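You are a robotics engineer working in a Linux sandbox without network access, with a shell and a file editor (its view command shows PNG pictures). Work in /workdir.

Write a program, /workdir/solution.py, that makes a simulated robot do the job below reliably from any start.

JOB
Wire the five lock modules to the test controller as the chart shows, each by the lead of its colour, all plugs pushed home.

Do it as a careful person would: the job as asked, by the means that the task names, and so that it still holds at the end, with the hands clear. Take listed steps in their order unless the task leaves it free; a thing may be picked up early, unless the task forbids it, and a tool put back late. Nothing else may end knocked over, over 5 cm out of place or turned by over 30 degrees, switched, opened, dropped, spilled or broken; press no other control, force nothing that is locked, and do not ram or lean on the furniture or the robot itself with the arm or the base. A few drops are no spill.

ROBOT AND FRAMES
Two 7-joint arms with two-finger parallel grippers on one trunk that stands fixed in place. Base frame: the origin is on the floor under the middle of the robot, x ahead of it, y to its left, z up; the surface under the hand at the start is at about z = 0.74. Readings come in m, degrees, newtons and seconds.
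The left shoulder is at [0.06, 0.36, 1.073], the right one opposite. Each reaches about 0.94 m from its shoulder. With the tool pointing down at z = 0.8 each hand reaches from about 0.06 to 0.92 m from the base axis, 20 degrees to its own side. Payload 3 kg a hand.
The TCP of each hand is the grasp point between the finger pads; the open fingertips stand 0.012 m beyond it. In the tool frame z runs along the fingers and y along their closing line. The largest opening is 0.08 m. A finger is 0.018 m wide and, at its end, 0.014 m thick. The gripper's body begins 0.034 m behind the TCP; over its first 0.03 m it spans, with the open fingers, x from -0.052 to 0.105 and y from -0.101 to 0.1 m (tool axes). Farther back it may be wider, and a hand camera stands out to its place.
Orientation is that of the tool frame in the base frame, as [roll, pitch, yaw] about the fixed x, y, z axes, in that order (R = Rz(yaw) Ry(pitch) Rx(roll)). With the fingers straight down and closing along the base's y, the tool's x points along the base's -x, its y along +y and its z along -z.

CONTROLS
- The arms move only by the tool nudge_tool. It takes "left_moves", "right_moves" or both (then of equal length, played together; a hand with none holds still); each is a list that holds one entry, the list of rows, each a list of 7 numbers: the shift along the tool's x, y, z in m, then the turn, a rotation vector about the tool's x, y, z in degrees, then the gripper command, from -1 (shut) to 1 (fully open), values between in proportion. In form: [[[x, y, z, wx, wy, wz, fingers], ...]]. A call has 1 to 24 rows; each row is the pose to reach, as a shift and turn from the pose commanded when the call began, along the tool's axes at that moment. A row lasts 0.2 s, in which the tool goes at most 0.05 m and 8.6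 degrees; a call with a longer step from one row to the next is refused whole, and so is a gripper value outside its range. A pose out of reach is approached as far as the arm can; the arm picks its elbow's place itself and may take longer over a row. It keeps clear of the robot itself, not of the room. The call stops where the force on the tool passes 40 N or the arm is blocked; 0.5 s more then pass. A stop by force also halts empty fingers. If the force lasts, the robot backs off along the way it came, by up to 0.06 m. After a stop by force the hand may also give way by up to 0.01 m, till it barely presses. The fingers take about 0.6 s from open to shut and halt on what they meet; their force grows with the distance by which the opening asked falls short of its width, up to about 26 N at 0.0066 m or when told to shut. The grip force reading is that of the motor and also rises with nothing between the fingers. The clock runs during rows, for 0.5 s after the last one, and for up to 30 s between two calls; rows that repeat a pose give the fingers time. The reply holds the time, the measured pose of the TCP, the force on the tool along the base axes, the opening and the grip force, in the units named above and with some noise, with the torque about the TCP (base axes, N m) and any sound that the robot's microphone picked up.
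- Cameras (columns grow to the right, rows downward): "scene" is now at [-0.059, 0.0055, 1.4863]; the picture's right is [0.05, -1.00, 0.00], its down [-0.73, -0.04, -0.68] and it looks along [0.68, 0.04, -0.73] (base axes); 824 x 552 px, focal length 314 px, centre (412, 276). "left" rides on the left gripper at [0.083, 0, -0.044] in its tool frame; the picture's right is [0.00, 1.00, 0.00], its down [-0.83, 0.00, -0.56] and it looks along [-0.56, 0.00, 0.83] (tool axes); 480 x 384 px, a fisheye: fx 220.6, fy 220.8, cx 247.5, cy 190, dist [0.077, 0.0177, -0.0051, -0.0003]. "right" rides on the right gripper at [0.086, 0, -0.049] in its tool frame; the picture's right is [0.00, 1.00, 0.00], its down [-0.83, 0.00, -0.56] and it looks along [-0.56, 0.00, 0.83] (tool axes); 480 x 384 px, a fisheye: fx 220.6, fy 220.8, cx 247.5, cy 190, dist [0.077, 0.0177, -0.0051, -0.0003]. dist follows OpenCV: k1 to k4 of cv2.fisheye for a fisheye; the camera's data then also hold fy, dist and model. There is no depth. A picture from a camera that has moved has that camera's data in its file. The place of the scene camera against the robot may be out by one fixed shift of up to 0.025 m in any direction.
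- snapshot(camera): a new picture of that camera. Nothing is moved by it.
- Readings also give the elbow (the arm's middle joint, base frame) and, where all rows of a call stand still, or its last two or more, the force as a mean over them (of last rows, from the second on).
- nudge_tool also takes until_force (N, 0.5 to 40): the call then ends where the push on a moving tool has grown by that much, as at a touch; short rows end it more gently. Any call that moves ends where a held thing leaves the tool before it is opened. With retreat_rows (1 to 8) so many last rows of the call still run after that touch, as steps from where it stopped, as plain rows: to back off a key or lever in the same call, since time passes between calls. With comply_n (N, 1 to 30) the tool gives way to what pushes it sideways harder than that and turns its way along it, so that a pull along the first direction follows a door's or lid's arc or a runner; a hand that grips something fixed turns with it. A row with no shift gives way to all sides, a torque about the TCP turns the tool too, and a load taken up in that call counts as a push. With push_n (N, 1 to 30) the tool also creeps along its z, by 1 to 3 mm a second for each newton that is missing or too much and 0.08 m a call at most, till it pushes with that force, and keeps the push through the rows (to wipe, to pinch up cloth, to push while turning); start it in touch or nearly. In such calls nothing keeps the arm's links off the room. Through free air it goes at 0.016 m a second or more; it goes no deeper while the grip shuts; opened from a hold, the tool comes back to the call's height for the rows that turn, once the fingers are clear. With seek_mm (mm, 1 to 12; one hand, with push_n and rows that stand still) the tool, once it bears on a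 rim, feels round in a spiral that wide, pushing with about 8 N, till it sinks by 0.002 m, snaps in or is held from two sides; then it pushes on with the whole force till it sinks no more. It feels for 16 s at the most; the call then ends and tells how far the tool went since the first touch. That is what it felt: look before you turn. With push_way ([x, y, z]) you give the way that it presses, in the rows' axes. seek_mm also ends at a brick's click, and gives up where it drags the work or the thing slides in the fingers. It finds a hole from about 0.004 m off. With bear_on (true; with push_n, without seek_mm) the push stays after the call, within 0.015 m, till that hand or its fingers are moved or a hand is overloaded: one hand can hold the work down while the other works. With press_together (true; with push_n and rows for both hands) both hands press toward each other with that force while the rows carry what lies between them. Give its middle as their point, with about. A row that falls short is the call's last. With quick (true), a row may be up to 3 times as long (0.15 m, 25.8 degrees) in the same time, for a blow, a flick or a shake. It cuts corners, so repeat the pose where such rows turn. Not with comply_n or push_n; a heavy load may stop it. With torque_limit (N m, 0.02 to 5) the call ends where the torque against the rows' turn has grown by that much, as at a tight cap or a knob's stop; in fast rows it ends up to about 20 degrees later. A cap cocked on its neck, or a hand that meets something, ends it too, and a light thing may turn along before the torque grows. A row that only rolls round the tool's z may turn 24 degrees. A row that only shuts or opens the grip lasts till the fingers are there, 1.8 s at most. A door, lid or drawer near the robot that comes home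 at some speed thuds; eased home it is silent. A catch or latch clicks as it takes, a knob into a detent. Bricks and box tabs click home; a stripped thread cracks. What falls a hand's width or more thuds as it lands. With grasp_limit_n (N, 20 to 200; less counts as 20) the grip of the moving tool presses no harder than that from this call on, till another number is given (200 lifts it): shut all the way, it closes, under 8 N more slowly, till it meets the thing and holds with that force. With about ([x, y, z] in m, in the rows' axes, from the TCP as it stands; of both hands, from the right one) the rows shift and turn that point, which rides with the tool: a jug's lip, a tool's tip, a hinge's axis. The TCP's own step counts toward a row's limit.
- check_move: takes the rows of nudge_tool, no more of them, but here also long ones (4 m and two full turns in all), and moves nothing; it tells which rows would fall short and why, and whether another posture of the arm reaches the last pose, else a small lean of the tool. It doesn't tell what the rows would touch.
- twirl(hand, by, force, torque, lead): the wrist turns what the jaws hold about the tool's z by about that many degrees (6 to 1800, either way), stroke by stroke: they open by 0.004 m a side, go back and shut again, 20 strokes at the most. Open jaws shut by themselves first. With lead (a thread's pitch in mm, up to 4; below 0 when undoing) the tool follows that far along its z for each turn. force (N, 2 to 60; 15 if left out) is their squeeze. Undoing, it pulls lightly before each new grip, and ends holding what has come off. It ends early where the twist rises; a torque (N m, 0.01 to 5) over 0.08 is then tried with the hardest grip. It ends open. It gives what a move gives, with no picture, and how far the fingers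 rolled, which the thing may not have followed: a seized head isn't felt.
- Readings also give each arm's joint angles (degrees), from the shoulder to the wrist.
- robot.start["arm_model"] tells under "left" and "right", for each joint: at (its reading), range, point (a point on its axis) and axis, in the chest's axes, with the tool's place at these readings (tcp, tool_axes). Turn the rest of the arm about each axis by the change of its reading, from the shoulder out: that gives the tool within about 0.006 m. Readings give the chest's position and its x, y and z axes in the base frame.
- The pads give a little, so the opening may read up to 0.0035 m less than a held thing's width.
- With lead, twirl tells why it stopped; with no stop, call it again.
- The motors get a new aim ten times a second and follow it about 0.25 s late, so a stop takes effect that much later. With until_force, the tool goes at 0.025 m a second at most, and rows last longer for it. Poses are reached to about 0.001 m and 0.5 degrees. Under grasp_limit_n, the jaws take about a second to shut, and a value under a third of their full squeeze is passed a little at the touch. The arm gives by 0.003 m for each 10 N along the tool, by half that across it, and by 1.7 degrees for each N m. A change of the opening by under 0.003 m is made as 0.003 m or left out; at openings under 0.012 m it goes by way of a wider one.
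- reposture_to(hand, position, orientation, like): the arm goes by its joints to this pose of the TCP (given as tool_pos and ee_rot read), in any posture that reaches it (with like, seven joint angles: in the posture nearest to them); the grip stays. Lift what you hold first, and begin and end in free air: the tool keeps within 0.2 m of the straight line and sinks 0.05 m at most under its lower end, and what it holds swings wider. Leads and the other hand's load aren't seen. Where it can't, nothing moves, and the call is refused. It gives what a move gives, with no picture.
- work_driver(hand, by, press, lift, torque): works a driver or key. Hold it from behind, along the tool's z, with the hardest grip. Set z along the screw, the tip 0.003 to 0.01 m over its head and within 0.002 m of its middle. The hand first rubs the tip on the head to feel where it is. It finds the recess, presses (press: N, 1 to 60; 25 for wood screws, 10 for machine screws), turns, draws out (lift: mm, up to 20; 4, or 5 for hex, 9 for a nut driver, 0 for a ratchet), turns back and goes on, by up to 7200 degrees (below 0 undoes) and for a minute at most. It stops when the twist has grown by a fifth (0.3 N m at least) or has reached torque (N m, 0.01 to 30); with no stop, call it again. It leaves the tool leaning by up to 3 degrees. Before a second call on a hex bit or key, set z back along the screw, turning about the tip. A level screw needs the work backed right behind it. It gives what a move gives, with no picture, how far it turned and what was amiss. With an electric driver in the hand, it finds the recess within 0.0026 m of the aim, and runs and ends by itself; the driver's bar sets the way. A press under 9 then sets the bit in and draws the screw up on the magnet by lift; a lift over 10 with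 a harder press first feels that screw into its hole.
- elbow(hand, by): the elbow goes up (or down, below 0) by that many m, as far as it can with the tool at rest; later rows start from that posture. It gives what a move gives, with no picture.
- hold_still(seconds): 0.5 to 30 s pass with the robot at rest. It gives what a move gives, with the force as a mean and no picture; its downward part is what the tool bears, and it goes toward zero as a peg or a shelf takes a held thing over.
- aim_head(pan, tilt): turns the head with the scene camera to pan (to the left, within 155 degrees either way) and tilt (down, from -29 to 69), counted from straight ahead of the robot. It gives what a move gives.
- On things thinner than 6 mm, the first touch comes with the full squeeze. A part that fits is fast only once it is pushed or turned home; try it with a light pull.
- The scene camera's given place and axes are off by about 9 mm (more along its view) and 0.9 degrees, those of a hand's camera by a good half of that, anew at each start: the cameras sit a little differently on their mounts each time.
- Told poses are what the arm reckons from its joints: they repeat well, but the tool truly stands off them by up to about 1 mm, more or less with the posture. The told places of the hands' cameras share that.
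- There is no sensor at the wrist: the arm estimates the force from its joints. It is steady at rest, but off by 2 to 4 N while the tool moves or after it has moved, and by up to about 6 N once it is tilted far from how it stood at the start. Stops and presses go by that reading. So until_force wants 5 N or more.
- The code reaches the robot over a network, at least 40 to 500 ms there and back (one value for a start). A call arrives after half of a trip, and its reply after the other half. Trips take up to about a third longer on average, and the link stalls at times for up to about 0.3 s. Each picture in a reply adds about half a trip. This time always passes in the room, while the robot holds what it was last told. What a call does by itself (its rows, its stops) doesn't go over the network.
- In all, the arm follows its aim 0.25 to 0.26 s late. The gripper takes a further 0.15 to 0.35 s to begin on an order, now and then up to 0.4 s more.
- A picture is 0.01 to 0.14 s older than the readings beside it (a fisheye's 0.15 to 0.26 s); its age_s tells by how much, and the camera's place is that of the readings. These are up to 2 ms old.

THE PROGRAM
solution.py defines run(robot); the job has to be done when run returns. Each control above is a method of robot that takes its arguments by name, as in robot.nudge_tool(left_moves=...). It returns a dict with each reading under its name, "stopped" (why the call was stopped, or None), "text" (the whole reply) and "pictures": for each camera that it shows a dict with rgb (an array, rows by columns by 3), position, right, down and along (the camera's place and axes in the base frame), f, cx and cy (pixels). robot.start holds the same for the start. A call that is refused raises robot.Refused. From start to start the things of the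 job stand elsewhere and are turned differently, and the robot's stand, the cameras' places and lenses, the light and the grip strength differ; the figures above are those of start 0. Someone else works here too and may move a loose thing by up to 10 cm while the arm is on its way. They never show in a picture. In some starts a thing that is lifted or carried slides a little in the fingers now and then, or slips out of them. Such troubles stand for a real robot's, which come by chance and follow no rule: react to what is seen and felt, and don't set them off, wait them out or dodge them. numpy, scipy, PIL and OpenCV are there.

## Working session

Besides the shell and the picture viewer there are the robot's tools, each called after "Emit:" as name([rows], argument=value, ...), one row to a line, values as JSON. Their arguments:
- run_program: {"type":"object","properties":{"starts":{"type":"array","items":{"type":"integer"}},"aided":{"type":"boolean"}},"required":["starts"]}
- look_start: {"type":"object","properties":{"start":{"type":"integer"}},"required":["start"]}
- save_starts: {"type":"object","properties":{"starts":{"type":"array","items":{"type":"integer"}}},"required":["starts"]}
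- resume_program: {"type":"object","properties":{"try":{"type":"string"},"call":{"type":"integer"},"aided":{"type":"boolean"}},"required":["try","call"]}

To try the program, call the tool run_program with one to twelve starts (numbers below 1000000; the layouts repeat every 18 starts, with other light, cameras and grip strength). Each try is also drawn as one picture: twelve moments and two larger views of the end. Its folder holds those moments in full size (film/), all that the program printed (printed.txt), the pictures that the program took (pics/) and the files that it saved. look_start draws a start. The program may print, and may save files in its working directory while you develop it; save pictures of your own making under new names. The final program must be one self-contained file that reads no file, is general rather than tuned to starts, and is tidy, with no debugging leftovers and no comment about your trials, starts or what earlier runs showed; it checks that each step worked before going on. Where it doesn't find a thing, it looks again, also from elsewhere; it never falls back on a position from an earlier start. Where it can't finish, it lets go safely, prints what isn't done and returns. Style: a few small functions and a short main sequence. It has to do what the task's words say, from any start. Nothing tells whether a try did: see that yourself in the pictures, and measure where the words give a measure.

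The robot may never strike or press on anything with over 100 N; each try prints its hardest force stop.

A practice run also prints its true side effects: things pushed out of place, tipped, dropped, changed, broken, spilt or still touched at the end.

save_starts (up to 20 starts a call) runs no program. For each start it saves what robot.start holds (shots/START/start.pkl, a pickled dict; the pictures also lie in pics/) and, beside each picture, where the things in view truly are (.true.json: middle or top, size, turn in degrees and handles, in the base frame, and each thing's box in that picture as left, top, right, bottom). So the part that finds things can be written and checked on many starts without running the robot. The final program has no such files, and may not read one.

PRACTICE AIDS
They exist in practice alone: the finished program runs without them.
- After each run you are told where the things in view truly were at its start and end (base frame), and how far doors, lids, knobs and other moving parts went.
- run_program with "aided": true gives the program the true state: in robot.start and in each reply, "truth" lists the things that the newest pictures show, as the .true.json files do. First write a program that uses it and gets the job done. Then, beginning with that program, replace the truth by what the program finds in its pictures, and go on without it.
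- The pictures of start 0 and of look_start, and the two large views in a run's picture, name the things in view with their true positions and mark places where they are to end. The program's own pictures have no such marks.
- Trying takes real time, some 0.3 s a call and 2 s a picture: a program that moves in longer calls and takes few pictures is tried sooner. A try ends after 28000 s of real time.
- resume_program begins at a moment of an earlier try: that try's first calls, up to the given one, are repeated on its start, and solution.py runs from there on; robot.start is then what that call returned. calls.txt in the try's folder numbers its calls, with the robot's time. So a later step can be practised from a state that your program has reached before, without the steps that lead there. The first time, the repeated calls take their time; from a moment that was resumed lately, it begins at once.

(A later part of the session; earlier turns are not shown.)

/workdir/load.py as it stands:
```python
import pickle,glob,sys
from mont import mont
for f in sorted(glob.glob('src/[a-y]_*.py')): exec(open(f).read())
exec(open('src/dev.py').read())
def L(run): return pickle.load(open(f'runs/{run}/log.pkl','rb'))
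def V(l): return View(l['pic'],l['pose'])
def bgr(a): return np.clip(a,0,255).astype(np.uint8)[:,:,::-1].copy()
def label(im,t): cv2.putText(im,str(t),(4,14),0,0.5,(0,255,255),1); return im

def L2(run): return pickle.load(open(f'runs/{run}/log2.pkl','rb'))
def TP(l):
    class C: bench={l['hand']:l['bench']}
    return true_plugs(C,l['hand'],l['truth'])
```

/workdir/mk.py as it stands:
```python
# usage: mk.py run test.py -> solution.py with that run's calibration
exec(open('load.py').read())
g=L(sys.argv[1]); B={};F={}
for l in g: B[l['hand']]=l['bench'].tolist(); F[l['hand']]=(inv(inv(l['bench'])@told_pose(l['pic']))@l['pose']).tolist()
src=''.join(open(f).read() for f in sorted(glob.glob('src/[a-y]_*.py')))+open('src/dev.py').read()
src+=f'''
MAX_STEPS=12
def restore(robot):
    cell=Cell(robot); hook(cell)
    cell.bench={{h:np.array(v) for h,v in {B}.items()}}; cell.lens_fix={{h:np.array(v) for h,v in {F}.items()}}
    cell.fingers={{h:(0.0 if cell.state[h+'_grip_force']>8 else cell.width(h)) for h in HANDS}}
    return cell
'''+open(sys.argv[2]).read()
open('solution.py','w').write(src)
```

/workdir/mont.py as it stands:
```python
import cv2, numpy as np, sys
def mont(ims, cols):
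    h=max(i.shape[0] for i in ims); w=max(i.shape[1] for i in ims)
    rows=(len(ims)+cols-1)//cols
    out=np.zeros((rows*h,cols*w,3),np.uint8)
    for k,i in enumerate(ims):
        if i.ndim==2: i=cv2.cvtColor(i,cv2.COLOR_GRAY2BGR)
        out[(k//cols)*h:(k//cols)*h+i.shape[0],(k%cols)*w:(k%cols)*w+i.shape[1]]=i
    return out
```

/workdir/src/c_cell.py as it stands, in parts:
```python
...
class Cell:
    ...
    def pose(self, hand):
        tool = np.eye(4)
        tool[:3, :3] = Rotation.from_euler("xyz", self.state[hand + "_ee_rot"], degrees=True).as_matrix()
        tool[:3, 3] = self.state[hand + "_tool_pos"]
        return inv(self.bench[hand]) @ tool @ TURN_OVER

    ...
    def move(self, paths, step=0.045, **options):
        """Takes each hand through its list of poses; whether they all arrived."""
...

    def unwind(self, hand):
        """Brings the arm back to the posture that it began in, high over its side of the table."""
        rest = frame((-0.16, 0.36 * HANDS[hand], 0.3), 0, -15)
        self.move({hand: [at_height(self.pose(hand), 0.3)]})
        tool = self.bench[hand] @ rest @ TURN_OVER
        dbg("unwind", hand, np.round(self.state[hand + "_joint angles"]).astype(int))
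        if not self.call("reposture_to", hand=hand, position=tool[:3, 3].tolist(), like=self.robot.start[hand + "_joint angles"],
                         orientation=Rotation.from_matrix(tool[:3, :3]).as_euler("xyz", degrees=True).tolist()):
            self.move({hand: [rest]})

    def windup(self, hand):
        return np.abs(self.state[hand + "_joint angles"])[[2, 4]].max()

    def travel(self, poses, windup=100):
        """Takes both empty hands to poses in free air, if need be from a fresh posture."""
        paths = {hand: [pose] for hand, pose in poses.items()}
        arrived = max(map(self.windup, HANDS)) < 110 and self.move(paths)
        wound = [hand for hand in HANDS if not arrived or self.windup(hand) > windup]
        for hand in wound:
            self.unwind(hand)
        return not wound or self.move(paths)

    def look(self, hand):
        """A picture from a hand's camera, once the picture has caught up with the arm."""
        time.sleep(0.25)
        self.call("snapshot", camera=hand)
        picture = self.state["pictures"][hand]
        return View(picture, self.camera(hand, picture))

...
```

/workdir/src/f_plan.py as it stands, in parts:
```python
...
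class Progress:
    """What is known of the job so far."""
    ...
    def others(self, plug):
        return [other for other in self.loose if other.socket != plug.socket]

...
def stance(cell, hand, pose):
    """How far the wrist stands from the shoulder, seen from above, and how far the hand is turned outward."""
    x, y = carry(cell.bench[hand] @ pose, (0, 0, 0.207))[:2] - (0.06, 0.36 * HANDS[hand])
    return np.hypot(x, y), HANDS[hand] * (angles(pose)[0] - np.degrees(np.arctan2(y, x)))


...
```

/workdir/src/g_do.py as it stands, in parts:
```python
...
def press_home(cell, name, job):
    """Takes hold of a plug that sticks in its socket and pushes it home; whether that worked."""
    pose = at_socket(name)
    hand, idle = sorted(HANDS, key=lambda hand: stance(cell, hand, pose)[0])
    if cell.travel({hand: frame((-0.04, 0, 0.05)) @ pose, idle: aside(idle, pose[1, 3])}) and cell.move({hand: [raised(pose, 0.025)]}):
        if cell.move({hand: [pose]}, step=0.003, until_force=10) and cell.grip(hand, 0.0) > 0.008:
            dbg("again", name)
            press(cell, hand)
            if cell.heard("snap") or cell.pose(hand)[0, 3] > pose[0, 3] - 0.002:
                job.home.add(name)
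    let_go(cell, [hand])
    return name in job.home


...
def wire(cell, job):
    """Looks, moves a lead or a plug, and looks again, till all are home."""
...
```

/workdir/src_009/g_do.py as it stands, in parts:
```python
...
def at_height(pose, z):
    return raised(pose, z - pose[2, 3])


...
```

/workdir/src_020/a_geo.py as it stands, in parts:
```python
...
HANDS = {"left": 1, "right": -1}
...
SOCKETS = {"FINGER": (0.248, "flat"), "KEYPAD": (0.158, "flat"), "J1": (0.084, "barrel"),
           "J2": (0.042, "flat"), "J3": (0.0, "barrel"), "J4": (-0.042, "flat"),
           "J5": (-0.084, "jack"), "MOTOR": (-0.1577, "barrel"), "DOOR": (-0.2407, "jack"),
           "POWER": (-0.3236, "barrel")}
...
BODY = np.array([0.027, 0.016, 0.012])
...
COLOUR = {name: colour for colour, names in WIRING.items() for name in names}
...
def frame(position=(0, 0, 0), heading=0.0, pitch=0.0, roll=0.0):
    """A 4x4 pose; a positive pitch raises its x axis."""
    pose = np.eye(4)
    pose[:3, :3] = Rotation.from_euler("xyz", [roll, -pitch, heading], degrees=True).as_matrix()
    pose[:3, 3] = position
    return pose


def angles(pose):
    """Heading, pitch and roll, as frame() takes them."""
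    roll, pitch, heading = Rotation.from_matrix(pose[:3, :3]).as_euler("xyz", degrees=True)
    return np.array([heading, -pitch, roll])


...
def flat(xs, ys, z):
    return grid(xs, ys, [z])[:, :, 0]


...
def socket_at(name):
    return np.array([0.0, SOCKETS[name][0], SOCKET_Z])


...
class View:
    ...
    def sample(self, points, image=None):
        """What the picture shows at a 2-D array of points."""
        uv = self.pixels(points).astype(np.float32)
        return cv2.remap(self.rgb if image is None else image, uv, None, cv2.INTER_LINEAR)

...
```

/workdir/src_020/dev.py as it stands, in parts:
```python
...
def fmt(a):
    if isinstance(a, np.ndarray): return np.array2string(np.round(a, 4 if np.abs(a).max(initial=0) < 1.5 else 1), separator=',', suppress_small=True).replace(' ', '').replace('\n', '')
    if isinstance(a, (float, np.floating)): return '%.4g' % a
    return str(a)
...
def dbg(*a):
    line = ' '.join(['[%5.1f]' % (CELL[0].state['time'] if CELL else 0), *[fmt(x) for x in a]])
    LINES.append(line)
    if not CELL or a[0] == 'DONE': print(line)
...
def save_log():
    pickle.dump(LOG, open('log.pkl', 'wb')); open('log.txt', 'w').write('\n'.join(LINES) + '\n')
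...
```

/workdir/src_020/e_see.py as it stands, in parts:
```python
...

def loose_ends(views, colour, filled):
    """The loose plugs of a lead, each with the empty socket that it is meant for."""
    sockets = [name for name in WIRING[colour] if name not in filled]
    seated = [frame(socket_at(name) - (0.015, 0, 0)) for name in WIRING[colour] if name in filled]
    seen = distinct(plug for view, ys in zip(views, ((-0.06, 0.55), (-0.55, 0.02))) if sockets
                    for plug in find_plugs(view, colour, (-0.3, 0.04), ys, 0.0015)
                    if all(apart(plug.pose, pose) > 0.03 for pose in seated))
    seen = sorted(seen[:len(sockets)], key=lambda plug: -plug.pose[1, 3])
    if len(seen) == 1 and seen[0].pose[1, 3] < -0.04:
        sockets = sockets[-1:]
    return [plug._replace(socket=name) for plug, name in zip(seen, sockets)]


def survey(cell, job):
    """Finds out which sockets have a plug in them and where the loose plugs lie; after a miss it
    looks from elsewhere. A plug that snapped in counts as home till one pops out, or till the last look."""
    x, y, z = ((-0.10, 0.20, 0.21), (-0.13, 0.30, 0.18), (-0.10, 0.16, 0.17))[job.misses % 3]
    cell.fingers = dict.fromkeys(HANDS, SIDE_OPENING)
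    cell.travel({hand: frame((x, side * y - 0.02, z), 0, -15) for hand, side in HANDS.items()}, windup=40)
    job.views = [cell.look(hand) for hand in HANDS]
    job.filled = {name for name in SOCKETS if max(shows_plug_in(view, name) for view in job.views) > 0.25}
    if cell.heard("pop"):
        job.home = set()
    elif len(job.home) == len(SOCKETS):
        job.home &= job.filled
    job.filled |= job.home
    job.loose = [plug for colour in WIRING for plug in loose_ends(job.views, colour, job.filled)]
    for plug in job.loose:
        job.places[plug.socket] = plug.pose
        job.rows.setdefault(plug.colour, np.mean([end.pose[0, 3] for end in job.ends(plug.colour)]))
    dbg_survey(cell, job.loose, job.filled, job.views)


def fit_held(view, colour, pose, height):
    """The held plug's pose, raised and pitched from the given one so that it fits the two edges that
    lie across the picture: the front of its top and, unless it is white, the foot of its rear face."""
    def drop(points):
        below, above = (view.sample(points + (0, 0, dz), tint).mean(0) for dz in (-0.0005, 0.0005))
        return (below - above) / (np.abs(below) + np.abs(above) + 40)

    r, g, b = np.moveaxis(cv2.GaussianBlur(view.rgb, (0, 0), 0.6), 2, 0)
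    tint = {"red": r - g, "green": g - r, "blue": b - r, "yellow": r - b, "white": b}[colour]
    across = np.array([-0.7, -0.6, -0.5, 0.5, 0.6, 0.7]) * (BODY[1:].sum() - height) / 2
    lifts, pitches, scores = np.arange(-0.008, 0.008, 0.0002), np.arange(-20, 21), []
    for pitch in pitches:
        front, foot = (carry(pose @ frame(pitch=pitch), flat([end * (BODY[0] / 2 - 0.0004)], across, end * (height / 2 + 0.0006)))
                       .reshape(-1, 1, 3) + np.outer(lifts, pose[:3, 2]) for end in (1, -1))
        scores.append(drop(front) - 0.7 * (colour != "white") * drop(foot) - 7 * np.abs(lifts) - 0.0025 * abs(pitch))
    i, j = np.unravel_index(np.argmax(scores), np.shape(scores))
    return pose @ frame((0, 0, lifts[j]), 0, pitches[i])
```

View /workdir/v/b.png

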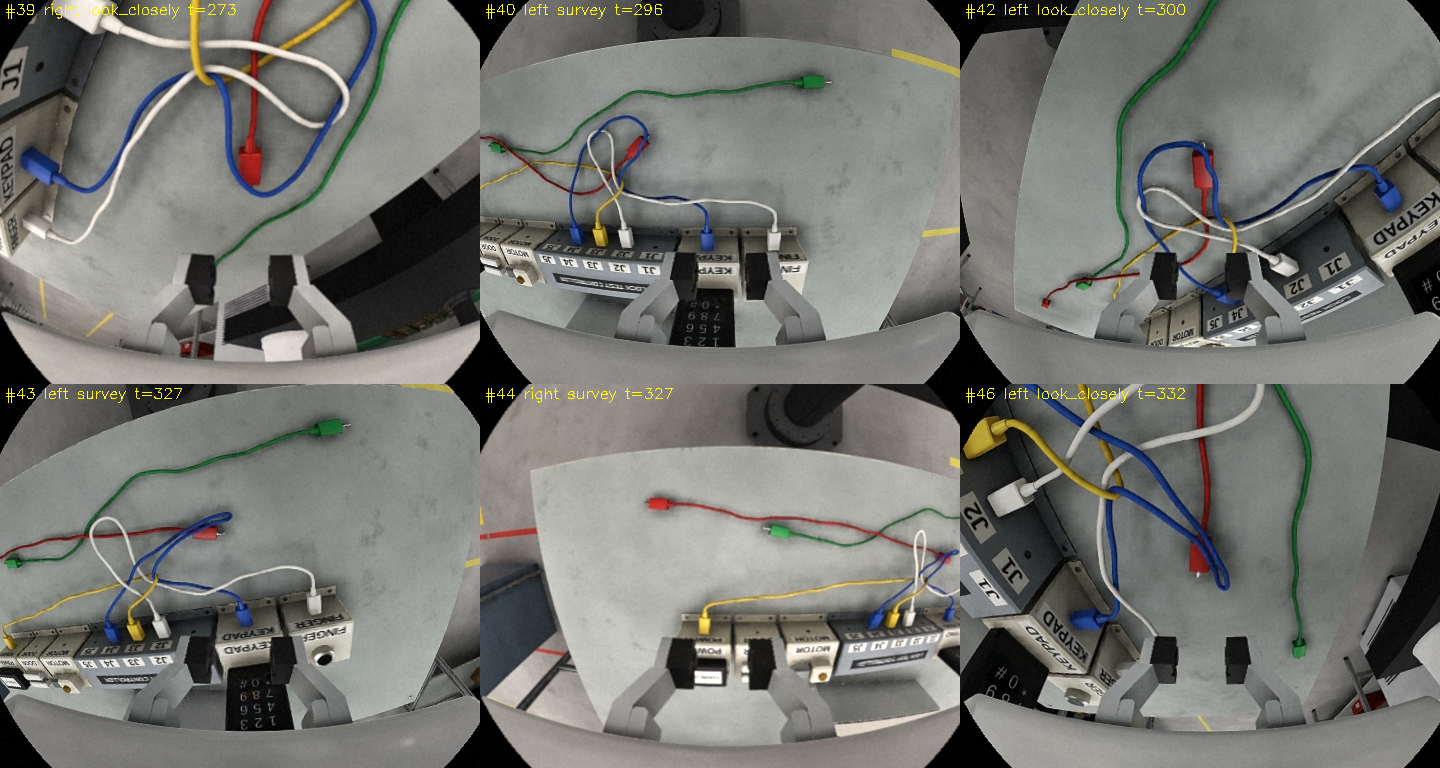

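View /workdir/v/a.png

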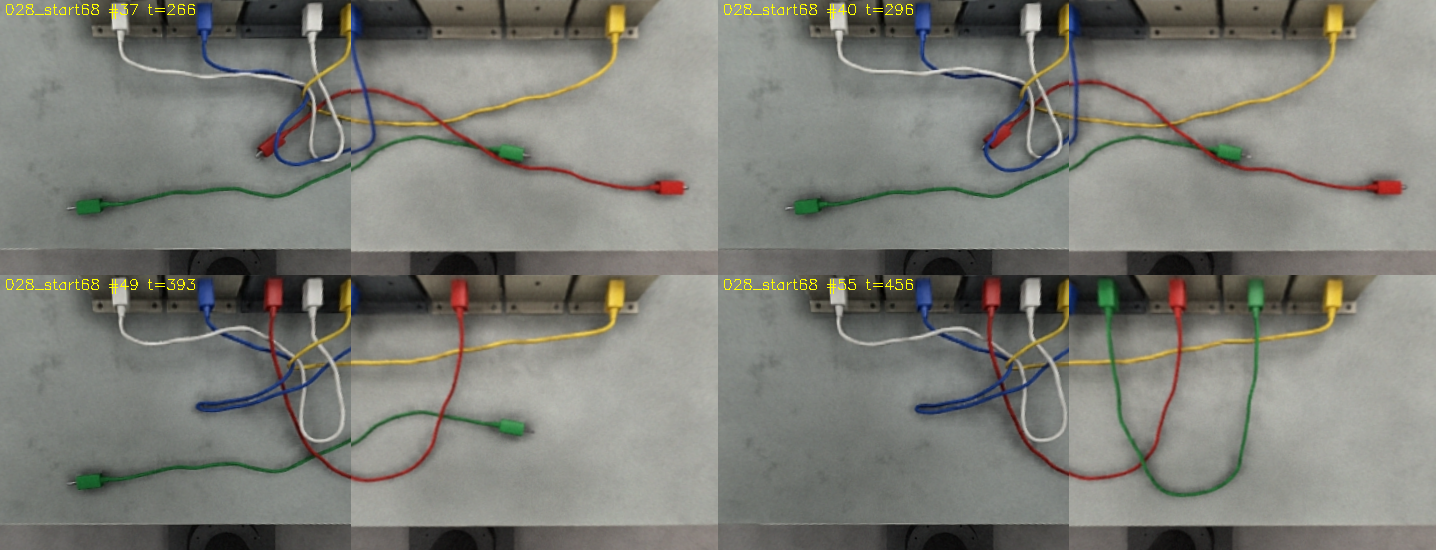

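```bash
cd /workdir && python3 - <<'E'
exec(open('load.py').read())
g=L('028_start68')
for k in (37,40,42,43,44,46,47,49,55):
    l=g[k]
    print(k,[(c,fmt(p[:3,3]*1000),round(angles(p)[0])) for c,p in TP(l) if c in('blue','yellow') and p[0,3]>-0.03])
E
cat > x.py <<'E'
def run(robot):
    cell = restore(robot)
    def show(tag):
        s = cell.state
        print(tag, fmt(cell.pose('left')[:3, 3] * 1000), fmt(angles(cell.pose('left'))), s['left_force'], s['left_grip_width'], str(s.get('stopped'))[:80])
    show('start')
    cell.look('left')
    cell.move({'right': [frame((-0.12, -0.08, 0.16), 0, 0) @ frame(heading=90) @ frame(pitch=40)]})
    cell.look('right')
    cell.fingers['left'] = 0.024
    cell.move({'left': [frame((-0.10, 0.18, 0.21), 0, -15)]}, until_force=8); show('guarded')
    cell.look('left'); cell.look('right')
    save_log()
E
python3 mk.py 028_start68 x.py
```

```text
37 [('blue', '[-12.8,157.5,36.]', 1), ('blue', '[-13.7,-42.5,36.]', 0), ('yellow', '[-12.5,-0.5,36.]', 0), ('yellow', '[-13.9,-324.5,35.]', 0)]
40 [('blue', '[-12.8,157.5,36.]', 1), ('blue', '[-13.7,-42.5,36.]', 0), ('yellow', '[-12.5,-0.5,36.]', 0), ('yellow', '[-13.9,-324.5,36.]', -1)]
42 [('blue', '[-12.8,157.5,36.]', 1), ('blue', '[-13.7,-42.5,36.]', 0), ('yellow', '[-12.5,-0.5,36.]', 0), ('yellow', '[-13.9,-324.5,36.]', -1)]
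43 [('blue', '[-12.8,156.5,37.]', 4), ('blue', '[-16.6,-38.5,38.]', -12), ('yellow', '[-13.5,0.5,36.]', -3), ('yellow', '[-14.9,-323.5,36.]', -4)]
44 [('blue', '[-14.2,157.2,37.1]', 4), ('blue', '[-17.4,-37.8,38.1]', -12), ('yellow', '[-14.4,1.2,36.1]', -3), ('yellow', '[-14.7,-322.8,36.1]', -4)]
46 [('blue', '[-12.8,156.5,37.]', 4), ('blue', '[-16.6,-38.5,38.]', -12), ('yellow', '[-13.5,0.5,36.]', -3), ('yellow', '[-14.9,-323.5,36.]', -4)]
47 [('blue', '[-14.2,157.2,36.1]', 4), ('blue', '[-18.4,-37.8,37.1]', -11), ('yellow', '[-14.4,1.2,36.1]', -3), ('yellow', '[-14.7,-322.8,36.1]', -4)]
49 [('blue', '[-12.8,156.5,36.]', 4), ('blue', '[-17.6,-38.5,37.]', -10), ('yellow', '[-13.5,0.5,36.]', -3), ('yellow', '[-14.9,-323.5,36.]', -3)]
55 [('blue', '[-12.8,156.5,36.]', 4), ('blue', '[-17.6,-38.5,37.]', -10), ('yellow', '[-13.5,0.5,36.]', -3), ('yellow', '[-14.9,-323.5,36.]', -3)]
```

Emit:
resume_program(try="028_start68", call=183, aided=true)

```text
start 68: the program ran to its end; ended at 326 s after 6 calls; force stops 0; side effects: rig blue lead is still touched; picture: runs/029_start68/film.png
truly, at the start (base frame, m): white lead middle [0.484, -0.146, 0.743]; white plug middle [0.464, 0.112, 0.746], turned 5.0 degrees; white plug middle [0.496, -0.403, 0.746], turned -180.0 degrees; red lead middle [0.435, -0.159, 0.745]; red plug middle [0.451, 0.09, 0.746], turned 16.0 degrees; red plug middle [0.4, -0.414, 0.746], turned 180.0 degrees; blue lead middle [0.528, -0.105, 0.742]; blue plug middle [0.52, 0.156, 0.746], turned 2.0 degrees; blue plug middle [0.533, -0.365, 0.746], turned -178.0 degrees; green lead middle [0.403, 0.022, 0.742]; green plug middle [0.375, 0.282, 0.746], turned 6.0 degrees; green plug middle [0.429, -0.237, 0.746],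 turned -179.0 degrees; yellow lead middle [0.477, 0.012, 0.744]; yellow plug middle [0.474, 0.273, 0.746], turned 0.0 degrees; yellow plug middle [0.456, -0.246, 0.746], turned 168.0 degrees; wiring chart middle [0.855, 0.021, 0.923], turned -98.0 degrees
truly, at the end (base frame, m): white lead middle [0.513, 0.08, 0.805]; white plug middle [0.58, 0.235, 0.776], turned -88.0 degrees; white plug middle [0.58, 0.03, 0.776], turned -90.0 degrees; red lead middle [0.432, -0.141, 0.743]; red plug middle [0.473, 0.117, 0.746], turned -16.0 degrees; red plug middle [0.402, -0.4, 0.746], turned 175.0 degrees; blue lead middle [0.501, 0.066, 0.819]; blue plug middle [0.58, 0.145, 0.776], turned -88.0 degrees; blue plug middle [0.579, -0.052, 0.778], turned -96.0 degrees; green lead middle [0.415, 0.026, 0.742]; green plug middle [0.375, 0.282, 0.746], turned 6.0 degrees; green plug middle [0.442, -0.227, 0.746], turned 169.0 degrees; yellow lead middle [0.528, -0.116, 0.789]; yellow plug middle [0.58, -0.01, 0.776], turned -95.0 degrees; yellow plug middle [0.58, -0.335, 0.776], turned -93.0 degrees; wiring chart middle [0.855, 0.021, 0.923], turned -98.0 degrees
start [-130.2,126.1,106.4] [-97.1,-0.3,0.1] [9.6, -12.7, -7.7] 0.0219 None
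guarded [-119.6,139.9,136.3] [-66.4,-3.9,0.4] [5.4, -7.9, -4.8] 0.0236 stopped in row 5 (left hand): the force on the tool changed by as much as was as
```

```bash
cd /workdir && python3 - <<'E'
exec(open('load.py').read())
g=L('029_start68')
ims=[label(cv2.resize(bgr(l['pic']['rgb']),None,fx=1.5,fy=1.5,interpolation=cv2.INTER_CUBIC),f"#{k} {l['hand']} t={l['time']:.0f}") for k,l in enumerate(g)]
cv2.imwrite('v/b.png',mont(ims,2))
E
```

```text
(no output)
```

View /workdir/v/b.png

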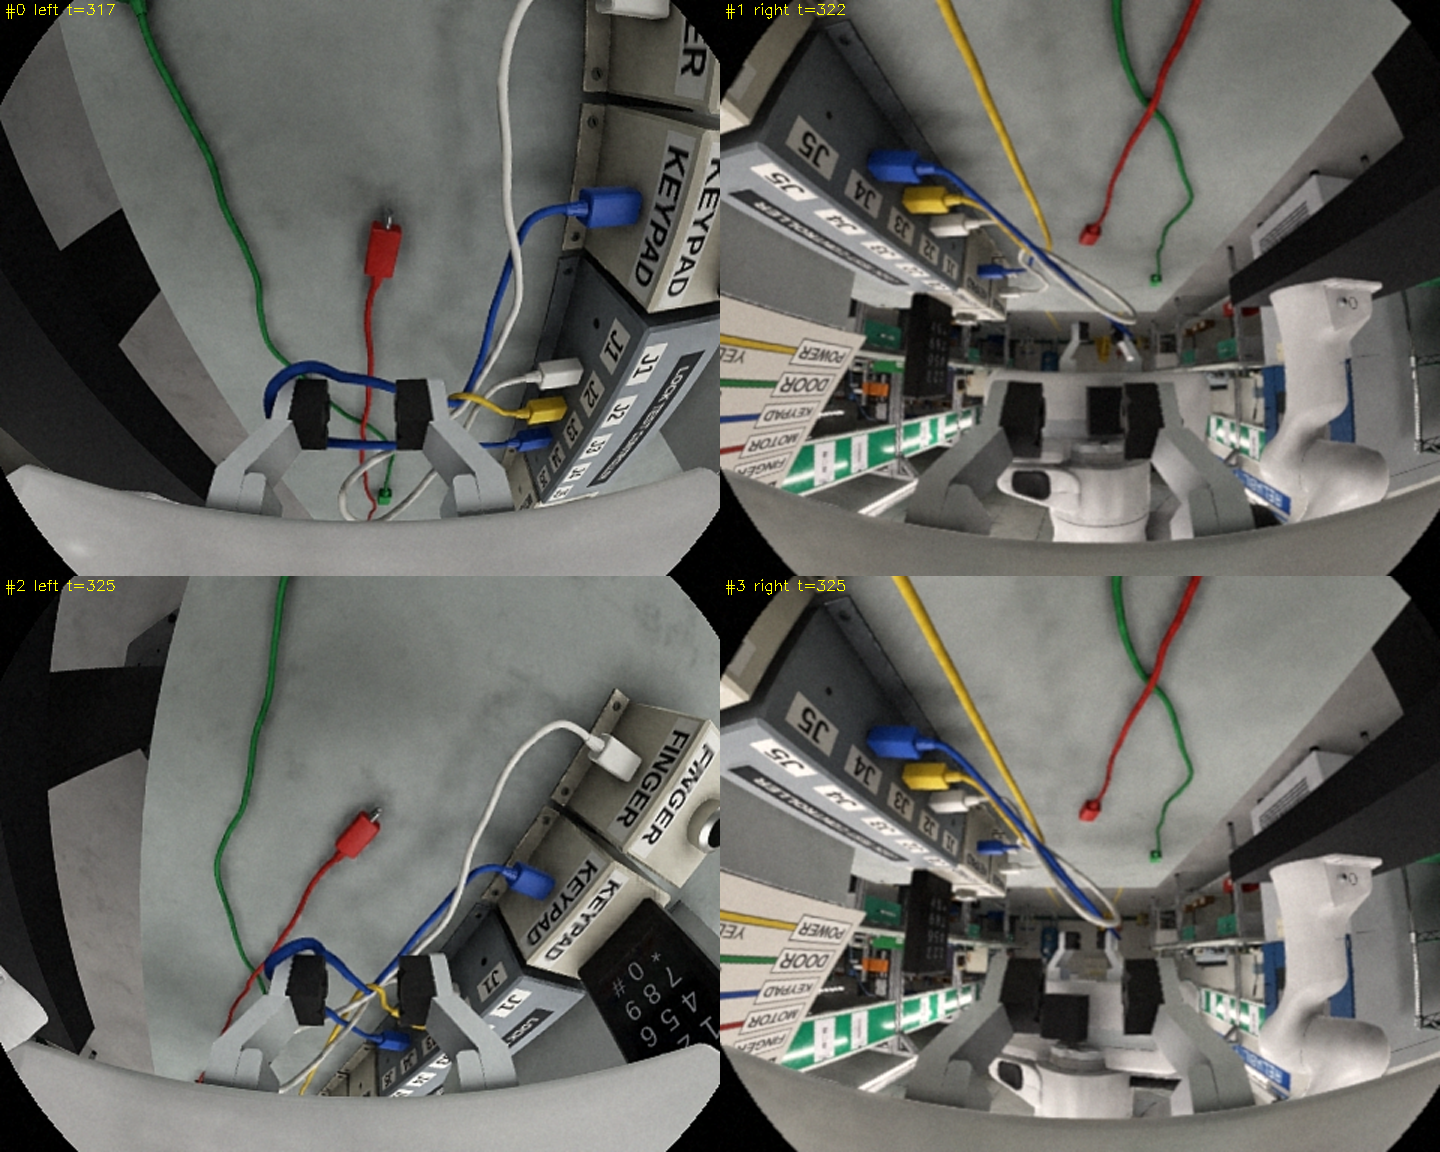

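```bash
cd /workdir && cat > t28.py <<'E'
exec(open('load.py').read())
def gap(view, name):
    """gap between plug front and the face"""
    xs = np.arange(-0.012, 0.004, 0.0002)
    r, g, b = np.moveaxis(view.sample(socket_at(name) + flat(xs, np.arange(-0.005, 0.0051, 0.001), BODY[2] / 2)).mean(1), 1, 0)
    tint = {"red": r - g, "green": g - r, "blue": b - r, "yellow": r - b, "white": b}[COLOUR[name]]
    drop = tint[:-10] - tint[10:]
    return -xs[5 + drop.argmax()], drop.max()
rows=[]
for d in sorted(glob.glob('runs/02[018]_*')):
    g=L(d[5:])
    ks=[i for i,l in enumerate(g) if l['tag']=='survey' and l['hand']=='left']
    k=ks[-1]
    out=[]
    for name in SOCKETS:
        l=g[k] if SOCKETS[name][0]>-0.02 else g[k+1]
        e,s=gap(V(l),name)
        t=min((p for c,p in TP(l) if c==COLOUR[name]),key=lambda p:abs(p[1,3]-SOCKETS[name][0]))
        rows.append((d,name,e*1000,s,-(t[0,3]+0.0135)*1000))
        out.append('%4.1f'%(e*1000))
    print(d[5:],*out)
import collections
for name in SOCKETS:
    a=np.array([r[2:] for r in rows if r[1]==name]); print(name,'mean %.1f sd %.1f max %.1f'%(a[:,0].mean(),a[:,0].std(),a[:,0].max()),'drop min %.0f'%a[:,1].min(),'true mean %.1f sd %.1f'%(a[:,2].mean(),a[:,2].std()))
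E
python3 t28.py
```

```text
020_start19 -1.4 -1.6 -2.0 -2.2 -2.0 -0.0 -0.0 -0.0 -0.2 -0.0
020_start20 -0.4 -0.0 -0.6 -0.8 -0.4  0.2  0.4  0.6  0.4  0.6
020_start21 -1.2 -0.2 -1.0 -1.6 -1.6 -0.2 -0.4 -0.0 -0.0  0.2
020_start22 -1.4 -1.6 -1.6 -1.8 -1.0  0.4  0.2  0.4 -0.0 -0.6
020_start27 -0.4 -0.2 -0.2 -0.2 -0.0 -0.0 -0.8  0.2  0.4  0.2
020_start28 -1.4 -0.6 -1.2 -1.4 -1.2 -1.4 -1.4 -1.0 -1.6 -0.8
020_start31 -0.4 -0.0 -0.4 -0.6 -0.4 -0.0 -1.2 -0.6 -0.6 -0.4
020_start32 -0.0 -0.2 -0.8 -0.4 -0.4 -0.6 -0.6  1.0  0.6  0.4
021_start36  0.6  0.4 -0.4 -0.8 -0.8 -0.2 -0.0 -0.2 -0.0 -0.8
021_start37 -1.4 -0.6 -1.0 -0.8 -1.0  0.6  0.4 -0.0  1.0  0.4
021_start39 -0.8 -1.0 -1.8 -1.6 -1.6 -0.8  0.2 -0.2 -0.0  0.2
021_start40 -1.4 -1.4 -1.6 -1.0 -1.6 -0.2 -0.0 -0.2  0.4 -0.8
021_start41 -0.2 -0.0 -0.0  0.2 -0.0  0.8  0.6  0.2  0.6  0.2
021_start42 -2.6 -0.8 -0.0 -0.4 -0.4 -0.0 -0.0  0.4  0.2 -0.0
021_start43 -0.4 -0.6 -1.0 -0.8 -1.4  0.4  0.4  1.0  1.4  1.4
021_start44 -0.2 -0.0 -0.6 -1.0  7.6  1.0  0.6 -0.0  0.8  1.2
021_start45 -2.8 -2.6 -2.8 -2.8 -2.8  1.0  0.4  1.8  0.8  1.2
021_start47 -0.0 -0.2 -0.4 -0.8 -1.0 -0.4 -0.6  0.2  0.2 -0.0
021_start50  0.2 -0.4 -1.4 -1.0 -1.2 -0.6 -1.0 -0.8 -1.8 -1.2
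021_start52 -1.2 -0.6 -1.4 -0.8 -1.2  0.6 -0.2  0.6  0.8  0.2
028_start38 -0.8 -0.6 -1.0 -1.6 -1.0 -0.2 -0.6  4.0 -0.2 -0.2
028_start46  0.8  1.4  0.6  1.4 -0.2 -0.6 -0.4  0.4 -0.2  0.4
028_start48  4.0 -0.4 -0.4 -0.0 -0.4 -0.8 -0.0 -1.6  0.4 -0.6
028_start49 -1.2 -0.6 -1.2 -1.2 -0.8  0.8 -0.4  0.2  1.2  0.8
028_start51 -0.6 -0.0 -0.0 -0.8 -0.6 -0.2 -0.2  0.2  0.6 -0.0
028_start53 -0.2 -0.2 -0.4 -0.8 -0.4 -0.4 -0.4 -0.0  0.2  0.2
028_start55 -0.4  0.2 -0.4 -0.0 -0.0 -0.8  0.2  1.2  0.8  1.0
028_start57 -1.4 -1.0 -1.2 -1.6 -1.0  0.6  0.2 -0.0  0.2  0.2
028_start58  0.2  0.2 -0.2 -0.8 -0.4 -0.0 -0.8 -0.4  1.0  0.2
028_start63 -1.0 -0.0 -1.0 -1.4 -0.2  0.6  0.8  0.6  0.4  0.4
028_start68 -1.0 -0.2 -1.0 -1.4  0.4  4.2  0.2  0.2 -0.0  0.8
028_start70  1.2  1.8  1.2  0.8  1.0 -0.4 -0.6 -0.4 -0.2 -0.0
FINGER mean -0.5 sd 1.2 max 4.0 drop min 28 true mean 0.4 sd 0.8
KEYPAD mean -0.4 sd 0.8 max 1.8 drop min 19 true mean 0.5 sd 0.6
J1 mean -0.8 sd 0.8 max 1.2 drop min 16 true mean -0.4 sd 0.6
J2 mean -0.9 sd 0.8 max 1.4 drop min 38 true mean 0.7 sd 0.6
J3 mean -0.5 sd 1.6 max 7.6 drop min 20 true mean -0.2 sd 0.7
J4 mean 0.1 sd 0.9 max 4.2 drop min 16 true mean 1.1 sd 0.8
J5 mean -0.2 sd 0.5 max 0.8 drop min 12 true mean -0.0 sd 0.4
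MOTOR mean 0.2 sd 0.9 max 4.0 drop min 19 true mean 0.0 sd 0.4
DOOR mean 0.2 sd 0.7 max 1.4 drop min 11 true mean 0.1 sd 0.4
POWER mean 0.1 sd 0.6 max 1.4 drop min 21 true mean 0.1 sd 0.5
```

```bash
cd /workdir && grep -l "pop" runs/*/log.txt runs/*/printed.txt 2>/dev/null | head; grep -h "pop" runs/*/log.txt runs/*/printed.txt 2>/dev/null | cut -c1-200 | head -8; echo; grep -c "again" runs/*/log.txt | grep -v ":0"; python3 - <<'E'
exec(open('load.py').read())
ims=[]
for r in ('028_start55','021_start50','028_start63'):
    g=L(r); k=[i for i,l in enumerate(g) if l['tag']=='survey' and l['hand']=='left'][-1]
    xs=np.arange(0.02,-0.2,-0.0006)
    im=np.hstack([bgr(V(g[k]).sample(flat(xs,np.arange(0.30,-0.02,-0.0006),0.042))),bgr(V(g[k+1]).sample(flat(xs,np.arange(-0.02,-0.38,-0.0006),0.042)))])
    ims.append(label(im,r))
cv2.imwrite('v/a.png',mont(ims,1))
E
```

```text
runs/012_start4/log.txt
runs/014_start14/log.txt
runs/006_start0/printed.txt
runs/012_start4/printed.txt
[609.3]    call 5 nudge_tool None pop []
[617.7]    call 9 nudge_tool None pop []
[626.2]    call 13 nudge_tool None pop []
[634.5]    call 17 nudge_tool None pop []
[642.9]    call 21 nudge_tool None pop []
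[190.4]    call 125 nudge_tool None pop []
  pulled 56.0 [0.7152, 0.0714, 0.7849] [179.0, 10.0, 180.0] [-0.1, -0.8, -1.7] 0.015 None {'heard': 'pop'}
  pulled 67.5 [0.7237, 0.0724, 0.7846] [179.9, 12.1, 179.9] [1.3, -2.4, -3.2] 0.015 None {'heard': 'pop'}

runs/009_start0/log.txt:11
runs/009_start14/log.txt:9
runs/009_start16/log.txt:4
runs/009_start4/log.txt:9
runs/009_start5/log.txt:11
runs/009_start9/log.txt:6
runs/013_start1/log.txt:4
runs/013_start14/log.txt:2
runs/013_start16/log.txt:1
runs/013_start3/log.txt:3
runs/013_start4/log.txt:4
runs/013_start7/log.txt:2
runs/013_start9/log.txt:1
runs/014_start11/log.txt:1
runs/014_start14/log.txt:3
runs/015_start2/log.txt:1
runs/017_start13/log.txt:2
runs/017_start9/log.txt:2
runs/020_start20/log.txt:1
runs/020_start21/log.txt:1
runs/020_start31/log.txt:1
runs/021_start40/log.txt:2
runs/021_start50/log.txt:2
runs/021_start52/log.txt:1
runs/028_start38/log.txt:1
runs/028_start53/log.txt:1
```

View /workdir/v/a.png

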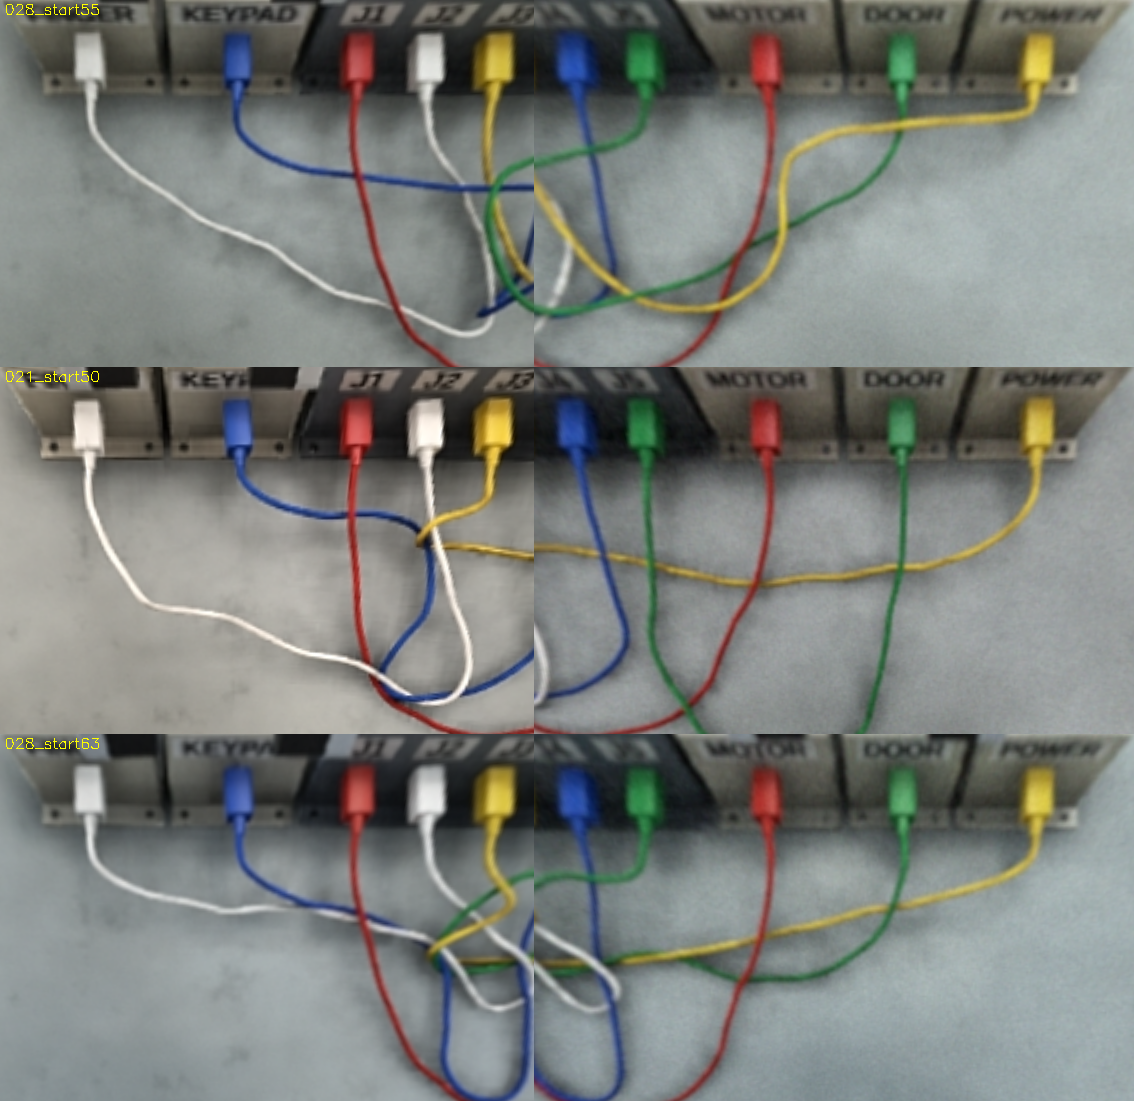

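```bash
cd /workdir && cp -r src src_028 && python3 - <<'E'
def sub(p,a,b):
    s=open(p).read(); assert s.count(a)==1,(p,a,s.count(a)); open(p,'w').write(s.replace(a,b))
sub('src/c_cell.py','''    def unwind(self, hand):
        """Brings the arm back to the posture that it began in, high over its side of the table."""
        rest = frame((-0.16, 0.36 * HANDS[hand], 0.3), 0, -15)
        self.move({hand: [at_height(self.pose(hand), 0.3)]})
''','''    def pull(self, hand):
        """The way that something draws a hand along the table, or None."""
        force = self.state[hand + "_force"] @ self.bench[hand][:3, :3] * (1, 1, 0)
        return force / np.linalg.norm(force) if np.linalg.norm(force) > 6 else None

    def rise(self, hand):
        """Takes an empty hand high up. It gives way to a cable that has caught on a finger, till that slides off."""
        for _ in range(6):
            if (way := self.pull(hand)) is not None:
                dbg("pulled", hand, self.state[hand + "_force"], self.pose(hand)[:3, 3])
                slack = frame(0.04 * way) @ self.pose(hand)
                slack[0, 3] = min(slack[0, 3], -0.06)
                self.move({hand: [slack]})
            if self.move({hand: [at_height(self.pose(hand), 0.3)]}, until_force=8):
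                return

    def unwind(self, hand):
        """Brings the arm back to the posture that it began in, high over its side of the table."""
        rest = frame((-0.16, 0.36 * HANDS[hand], 0.3), 0, -15)
        self.rise(hand)
''')
sub('src/c_cell.py','''        arrived = max(map(self.windup, HANDS)) < 110 and self.move(paths)
''','''        arrived = all(self.windup(hand) < 110 and self.pull(hand) is None for hand in HANDS) and self.move(paths)
''')
sub('src/e_see.py','''def loose_ends(''','''def tint(view, colour):
    """A picture that is bright where a plug of that colour is."""
    r, g, b = np.moveaxis(cv2.GaussianBlur(view.rgb, (0, 0), 0.6), 2, 0)
    return {"red": r - g, "green": g - r, "blue": b - r, "yellow": r - b, "white": b}[colour]


def sticking_out(views):
    """The sockets where the plug's front stands farther off the case than at the others."""
    xs, found = np.arange(-0.008, 0.005, 0.0002), set()
    for view, names in zip(views, np.reshape(list(SOCKETS), (2, -1)).tolist()):
        tops = [view.sample(socket_at(name) + flat(xs, np.arange(-0.005, 0.0051, 0.001), BODY[2] / 2),
                            tint(view, COLOUR[name])).mean(1) for name in names]
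        fronts = np.array([xs[np.argmax(top[:-10] - top[10:])] for top in tops])
        found |= set(itertools.compress(names, fronts < np.median(fronts) - 0.0015))
    return found


def loose_ends(''')
sub('src/e_see.py','''        job.home &= job.filled
''','''        job.home &= job.filled - {name for name in sticking_out(job.views) if job.tried[name, "press"] < 2}
''')
sub('src/e_see.py','''view.sample(points + (0, 0, dz), tint).mean(0)''','''view.sample(points + (0, 0, dz), image).mean(0)''')
sub('src/e_see.py','''    r, g, b = np.moveaxis(cv2.GaussianBlur(view.rgb, (0, 0), 0.6), 2, 0)
    tint = {"red": r - g, "green": g - r, "blue": b - r, "yellow": r - b, "white": b}[colour]
    across =''','''    image = tint(view, colour)
    across =''')
sub('src/g_do.py','''    hand, idle = sorted(HANDS, key=lambda hand: stance(cell, hand, pose)[0])
''','''    hand, idle = sorted(HANDS, key=lambda hand: stance(cell, hand, pose)[0])
    job.tried[name, "press"] += 1
    cell.fingers[hand] = 0.03
''')
E
cat > t29.py <<'E'
exec(open('load.py').read())
for d in sorted(glob.glob('runs/02[018]_*')+glob.glob('runs/01[57]_*')):
    g=L(d[5:]); k=[i for i,l in enumerate(g) if l['tag']=='survey' and l['hand']=='left'][-1]
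    s=sticking_out([V(g[k]),V(g[k+1])])
    if s: print(d,s)
E
python3 t29.py
cat > x.py <<'E'
def run(robot):
    cell, job = restore(robot), Progress()
    job.home = set(SOCKETS) - {'J1', 'MOTOR', 'J5', 'DOOR'} if cell.state['time'] < 400 else set(SOCKETS)
    try:
        wire(cell, job)
    except GiveUp as e:
        print(e)
    finally:
        dbg("DONE", len(job.home), sorted(SOCKETS.keys() - job.home))
        save_log()
E
python3 mk.py 028_start68 x.py; tail -3 runs/028_start68/calls.txt
```

```text
runs/017_start21 {'J1', 'KEYPAD'}
runs/021_start44 {'FINGER', 'J3'}
runs/028_start38 {'MOTOR'}
runs/028_start48 {'FINGER'}
runs/028_start68 {'J4'}
260 456.0 s nudge_tool
261 456.4 s snapshot
262 457.0 s snapshot
```

Emit:
resume_program(try="028_start68", call=183, aided=true)

```text
start 68: the program ran to its end; ended at 485 s after 78 calls; force stops 0; side effects: none; picture: runs/030_start68/film.png
truly, at the start (base frame, m): white lead middle [0.484, -0.146, 0.743]; white plug middle [0.464, 0.112, 0.746], turned 5.0 degrees; white plug middle [0.496, -0.403, 0.746], turned -180.0 degrees; red lead middle [0.435, -0.159, 0.745]; red plug middle [0.451, 0.09, 0.746], turned 16.0 degrees; red plug middle [0.4, -0.414, 0.746], turned 180.0 degrees; blue lead middle [0.528, -0.105, 0.742]; blue plug middle [0.52, 0.156, 0.746], turned 2.0 degrees; blue plug middle [0.533, -0.365, 0.746], turned -178.0 degrees; green lead middle [0.403, 0.022, 0.742]; green plug middle [0.375, 0.282, 0.746], turned 6.0 degrees; green plug middle [0.429, -0.237, 0.746], turned -179.0 degrees; yellow lead middle [0.477, 0.012, 0.744]; yellow plug middle [0.474, 0.273, 0.746], turned 0.0 degrees; yellow plug middle [0.456, -0.246, 0.746], turned 168.0 degrees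; wiring chart middle [0.855, 0.021, 0.923], turned -98.0 degrees
truly, at the end (base frame, m): white lead middle [0.505, 0.068, 0.762]; white plug middle [0.58, 0.235, 0.776], turned -88.0 degrees; white plug middle [0.58, 0.03, 0.775], turned -89.0 degrees; red lead middle [0.459, -0.072, 0.758]; red plug middle [0.581, 0.072, 0.776], turned -90.0 degrees; red plug middle [0.581, -0.17, 0.776], turned -90.0 degrees; blue lead middle [0.497, 0.003, 0.769]; blue plug middle [0.58, 0.145, 0.776], turned -88.0 degrees; blue plug middle [0.579, -0.054, 0.776], turned -91.0 degrees; green lead middle [0.476, -0.115, 0.761]; green plug middle [0.583, -0.096, 0.776], turned -90.0 degrees; green plug middle [0.583, -0.253, 0.776], turned -90.0 degrees; yellow lead middle [0.516, -0.129, 0.755]; yellow plug middle [0.58, -0.011, 0.776], turned -93.0 degrees; yellow plug middle [0.581, -0.335, 0.776], turned -92.0 degrees; wiring chart middle [0.855, 0.021, 0.923], turned -98.0 degrees
[483.4] DONE 10 []
```

Emit:
resume_program(try="028_start68", call=260, aided=true)

```text
start 68: the program ran to its end; ended at 498 s after 15 calls; force stops 5, the hardest at 58 N; side effects: none; picture: runs/031_start68/film.png
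truly, at the start (base frame, m): white lead middle [0.484, -0.146, 0.743]; white plug middle [0.464, 0.112, 0.746], turned 5.0 degrees; white plug middle [0.496, -0.403, 0.746], turned -180.0 degrees; red lead middle [0.435, -0.159, 0.745]; red plug middle [0.451, 0.09, 0.746], turned 16.0 degrees; red plug middle [0.4, -0.414, 0.746], turned 180.0 degrees; blue lead middle [0.528, -0.105, 0.742]; blue plug middle [0.52, 0.156, 0.746], turned 2.0 degrees; blue plug middle [0.533, -0.365, 0.746], turned -178.0 degrees; green lead middle [0.403, 0.022, 0.742]; green plug middle [0.375, 0.282, 0.746], turned 6.0 degrees; green plug middle [0.429, -0.237, 0.746], turned -179.0 degrees; yellow lead middle [0.477, 0.012, 0.744]; yellow plug middle [0.474, 0.273, 0.746], turned 0.0 degrees; yellow plug middle [0.456, -0.246, 0.746], turned 168.0 degrees; wiring chart middle [0.855, 0.021, 0.923], turned -98.0 degrees
truly, at the end (base frame, m): white lead middle [0.506, 0.077, 0.771]; white plug middle [0.58, 0.235, 0.776], turned -88.0 degrees; white plug middle [0.58, 0.03, 0.775], turned -89.0 degrees; red lead middle [0.454, -0.055, 0.754]; red plug middle [0.58, 0.072, 0.775], turned -90.0 degrees; red plug middle [0.581, -0.17, 0.776], turned -90.0 degrees; blue lead middle [0.495, 0.063, 0.764]; blue plug middle [0.58, 0.145, 0.776], turned -86.0 degrees; blue plug middle [0.58, -0.054, 0.776], turned -90.0 degrees; green lead middle [0.447, -0.174, 0.755]; green plug middle [0.583, -0.096, 0.776], turned -90.0 degrees; green plug middle [0.583, -0.253, 0.776], turned -90.0 degrees; yellow lead middle [0.526, -0.118, 0.764]; yellow plug middle [0.58, -0.011, 0.776], turned -93.0 degrees; yellow plug middle [0.58, -0.335, 0.776], turned -93.0 degrees; wiring chart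 middle [0.855, 0.021, 0.923], turned -98.0 degrees
[497.2] DONE 10 []
```

```bash
cd /workdir && cut -c1-170 runs/030_start68/log.txt | head -14; python3 brief.py 030_start68; cut -c1-170 runs/031_start68/log.txt; head -14 runs/030_start68/calls.txt; python3 - <<'E'
exec(open('load.py').read())
for r in ('030_start68','031_start68'):
  g=L(r)
  for k,l in enumerate(g):
    if l['tag']=='survey' and l['hand']=='right': print(r,k,[(c[0],fmt(p[:3,3]*1000),round(angles(p)[0])) for c,p in TP(l) if c in('blue','yellow') and p[0,3]>-0.03])
E
```

```text
[317.1] pulled left [9.6, -12.7, -7.7] [-0.1302,0.1261,0.1064]
[318.1] SHORT ('left', '[-3.1,4.1,0.5]', '[-0.4,-0.3,-0.7]', [18.5, 16.2, 13.6, 136.0, -8.3, 29.2, -58.3])
[326.5] unwind left [17,-5,16,129,1,57,-66]
[334.3] unwind right [-9,0,-2,121,-3,74,-10]
[338.3] survey #0  J1:-120,129,75/1.4 MOTOR:-192,-385,-96/1.3 J5:-216,291,96/1.2 DOOR:-153,-213,-100/1.1 in 6 min 1.00
[343.6] close #2 MOTOR 1.43 (-0.2 0.3 -0.1 h-0 p-0)
[343.6] close #3 J1 1.49 (0.3 0.7 -0.0 h0 p-0)
[343.6] grip MOTOR right (0, 0) t12 0.2119 True [-16,-2,9,166,-12,17,101]
[352.1] down [-0.4216,-0.6021,0.3641]
[353.4] width 0.015
[353.4] grip J1 left (0, 0) t12 0.1597 True [15,14,14,140,-17,28,119]
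[357.1] down [-0.1976,0.3102,0.0771]
[358.4] width 0.0146
[364.4] held #4 (0.7 -0.1 0.2 h1 p-0) sock [0.,0.2] j [-119,150,53,11]
030_start68
 pulled left [9.6, -12.7, -7.7] [-0.1302,0.1261,0.1064] SHORT(left,[-3,4,0],[-0,-0,-0],[18,16,13,136,-8,29,-58]) unw-l unw-r
338 #0 MOTOR:r w15 J1:l w15 OK OK unw-l unw-r
413 #6 DOOR:r w15 J5:l w15 OK OK unw-l unw-r
483 #12 DONE 10 []
[460.7] survey #0  in 10 min 0.81
[469.9] again J4
[472.2] pushed plain 0.2 F[-28.  -4.   8.]
[489.1] pushed more -0.4 F[-7. -6.  8.]
[497.2] survey #2  in 10 min 0.83
[497.2] DONE 10 []
1 4.7 s nudge_tool
2 5.3 s snapshot
3 5.8 s snapshot
4 7.4 s nudge_tool
5 7.9 s snapshot
6 8.5 s snapshot
7 10.8 s nudge_tool
8 11.3 s snapshot
9 12.3 s snapshot
10 14.8 s nudge_tool
11 15.3 s snapshot
12 16.1 s snapshot
13 18.4 s nudge_tool
14 18.8 s snapshot
030_start68 1 [('b', '[-14.2,158.2,36.1]', 1), ('b', '[-14.4,-40.8,37.1]', -4), ('y', '[-14.4,1.2,36.1]', -3), ('y', '[-13.7,-322.8,36.1]', -2)]
030_start68 7 [('b', '[-14.2,157.2,36.1]', 1), ('b', '[-15.4,-40.8,36.1]', -3), ('y', '[-14.4,1.2,36.1]', -3), ('y', '[-13.7,-322.8,36.1]', -2)]
030_start68 13 [('b', '[-14.2,157.2,36.1]', 2), ('b', '[-15.4,-41.8,36.1]', -1), ('y', '[-14.4,1.2,36.1]', -3), ('y', '[-13.7,-322.8,36.1]', -2)]
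031_start68 1 [('b', '[-14.2,157.2,36.1]', 4), ('b', '[-18.4,-38.8,37.1]', -10), ('y', '[-14.4,1.2,36.1]', -3), ('y', '[-14.7,-322.8,36.1]', -3)]
031_start68 3 [('b', '[-14.2,157.2,36.1]', 4), ('b', '[-14.4,-41.8,36.1]', 0), ('y', '[-14.4,1.2,36.1]', -3), ('y', '[-14.7,-322.8,36.1]', -3)]
```

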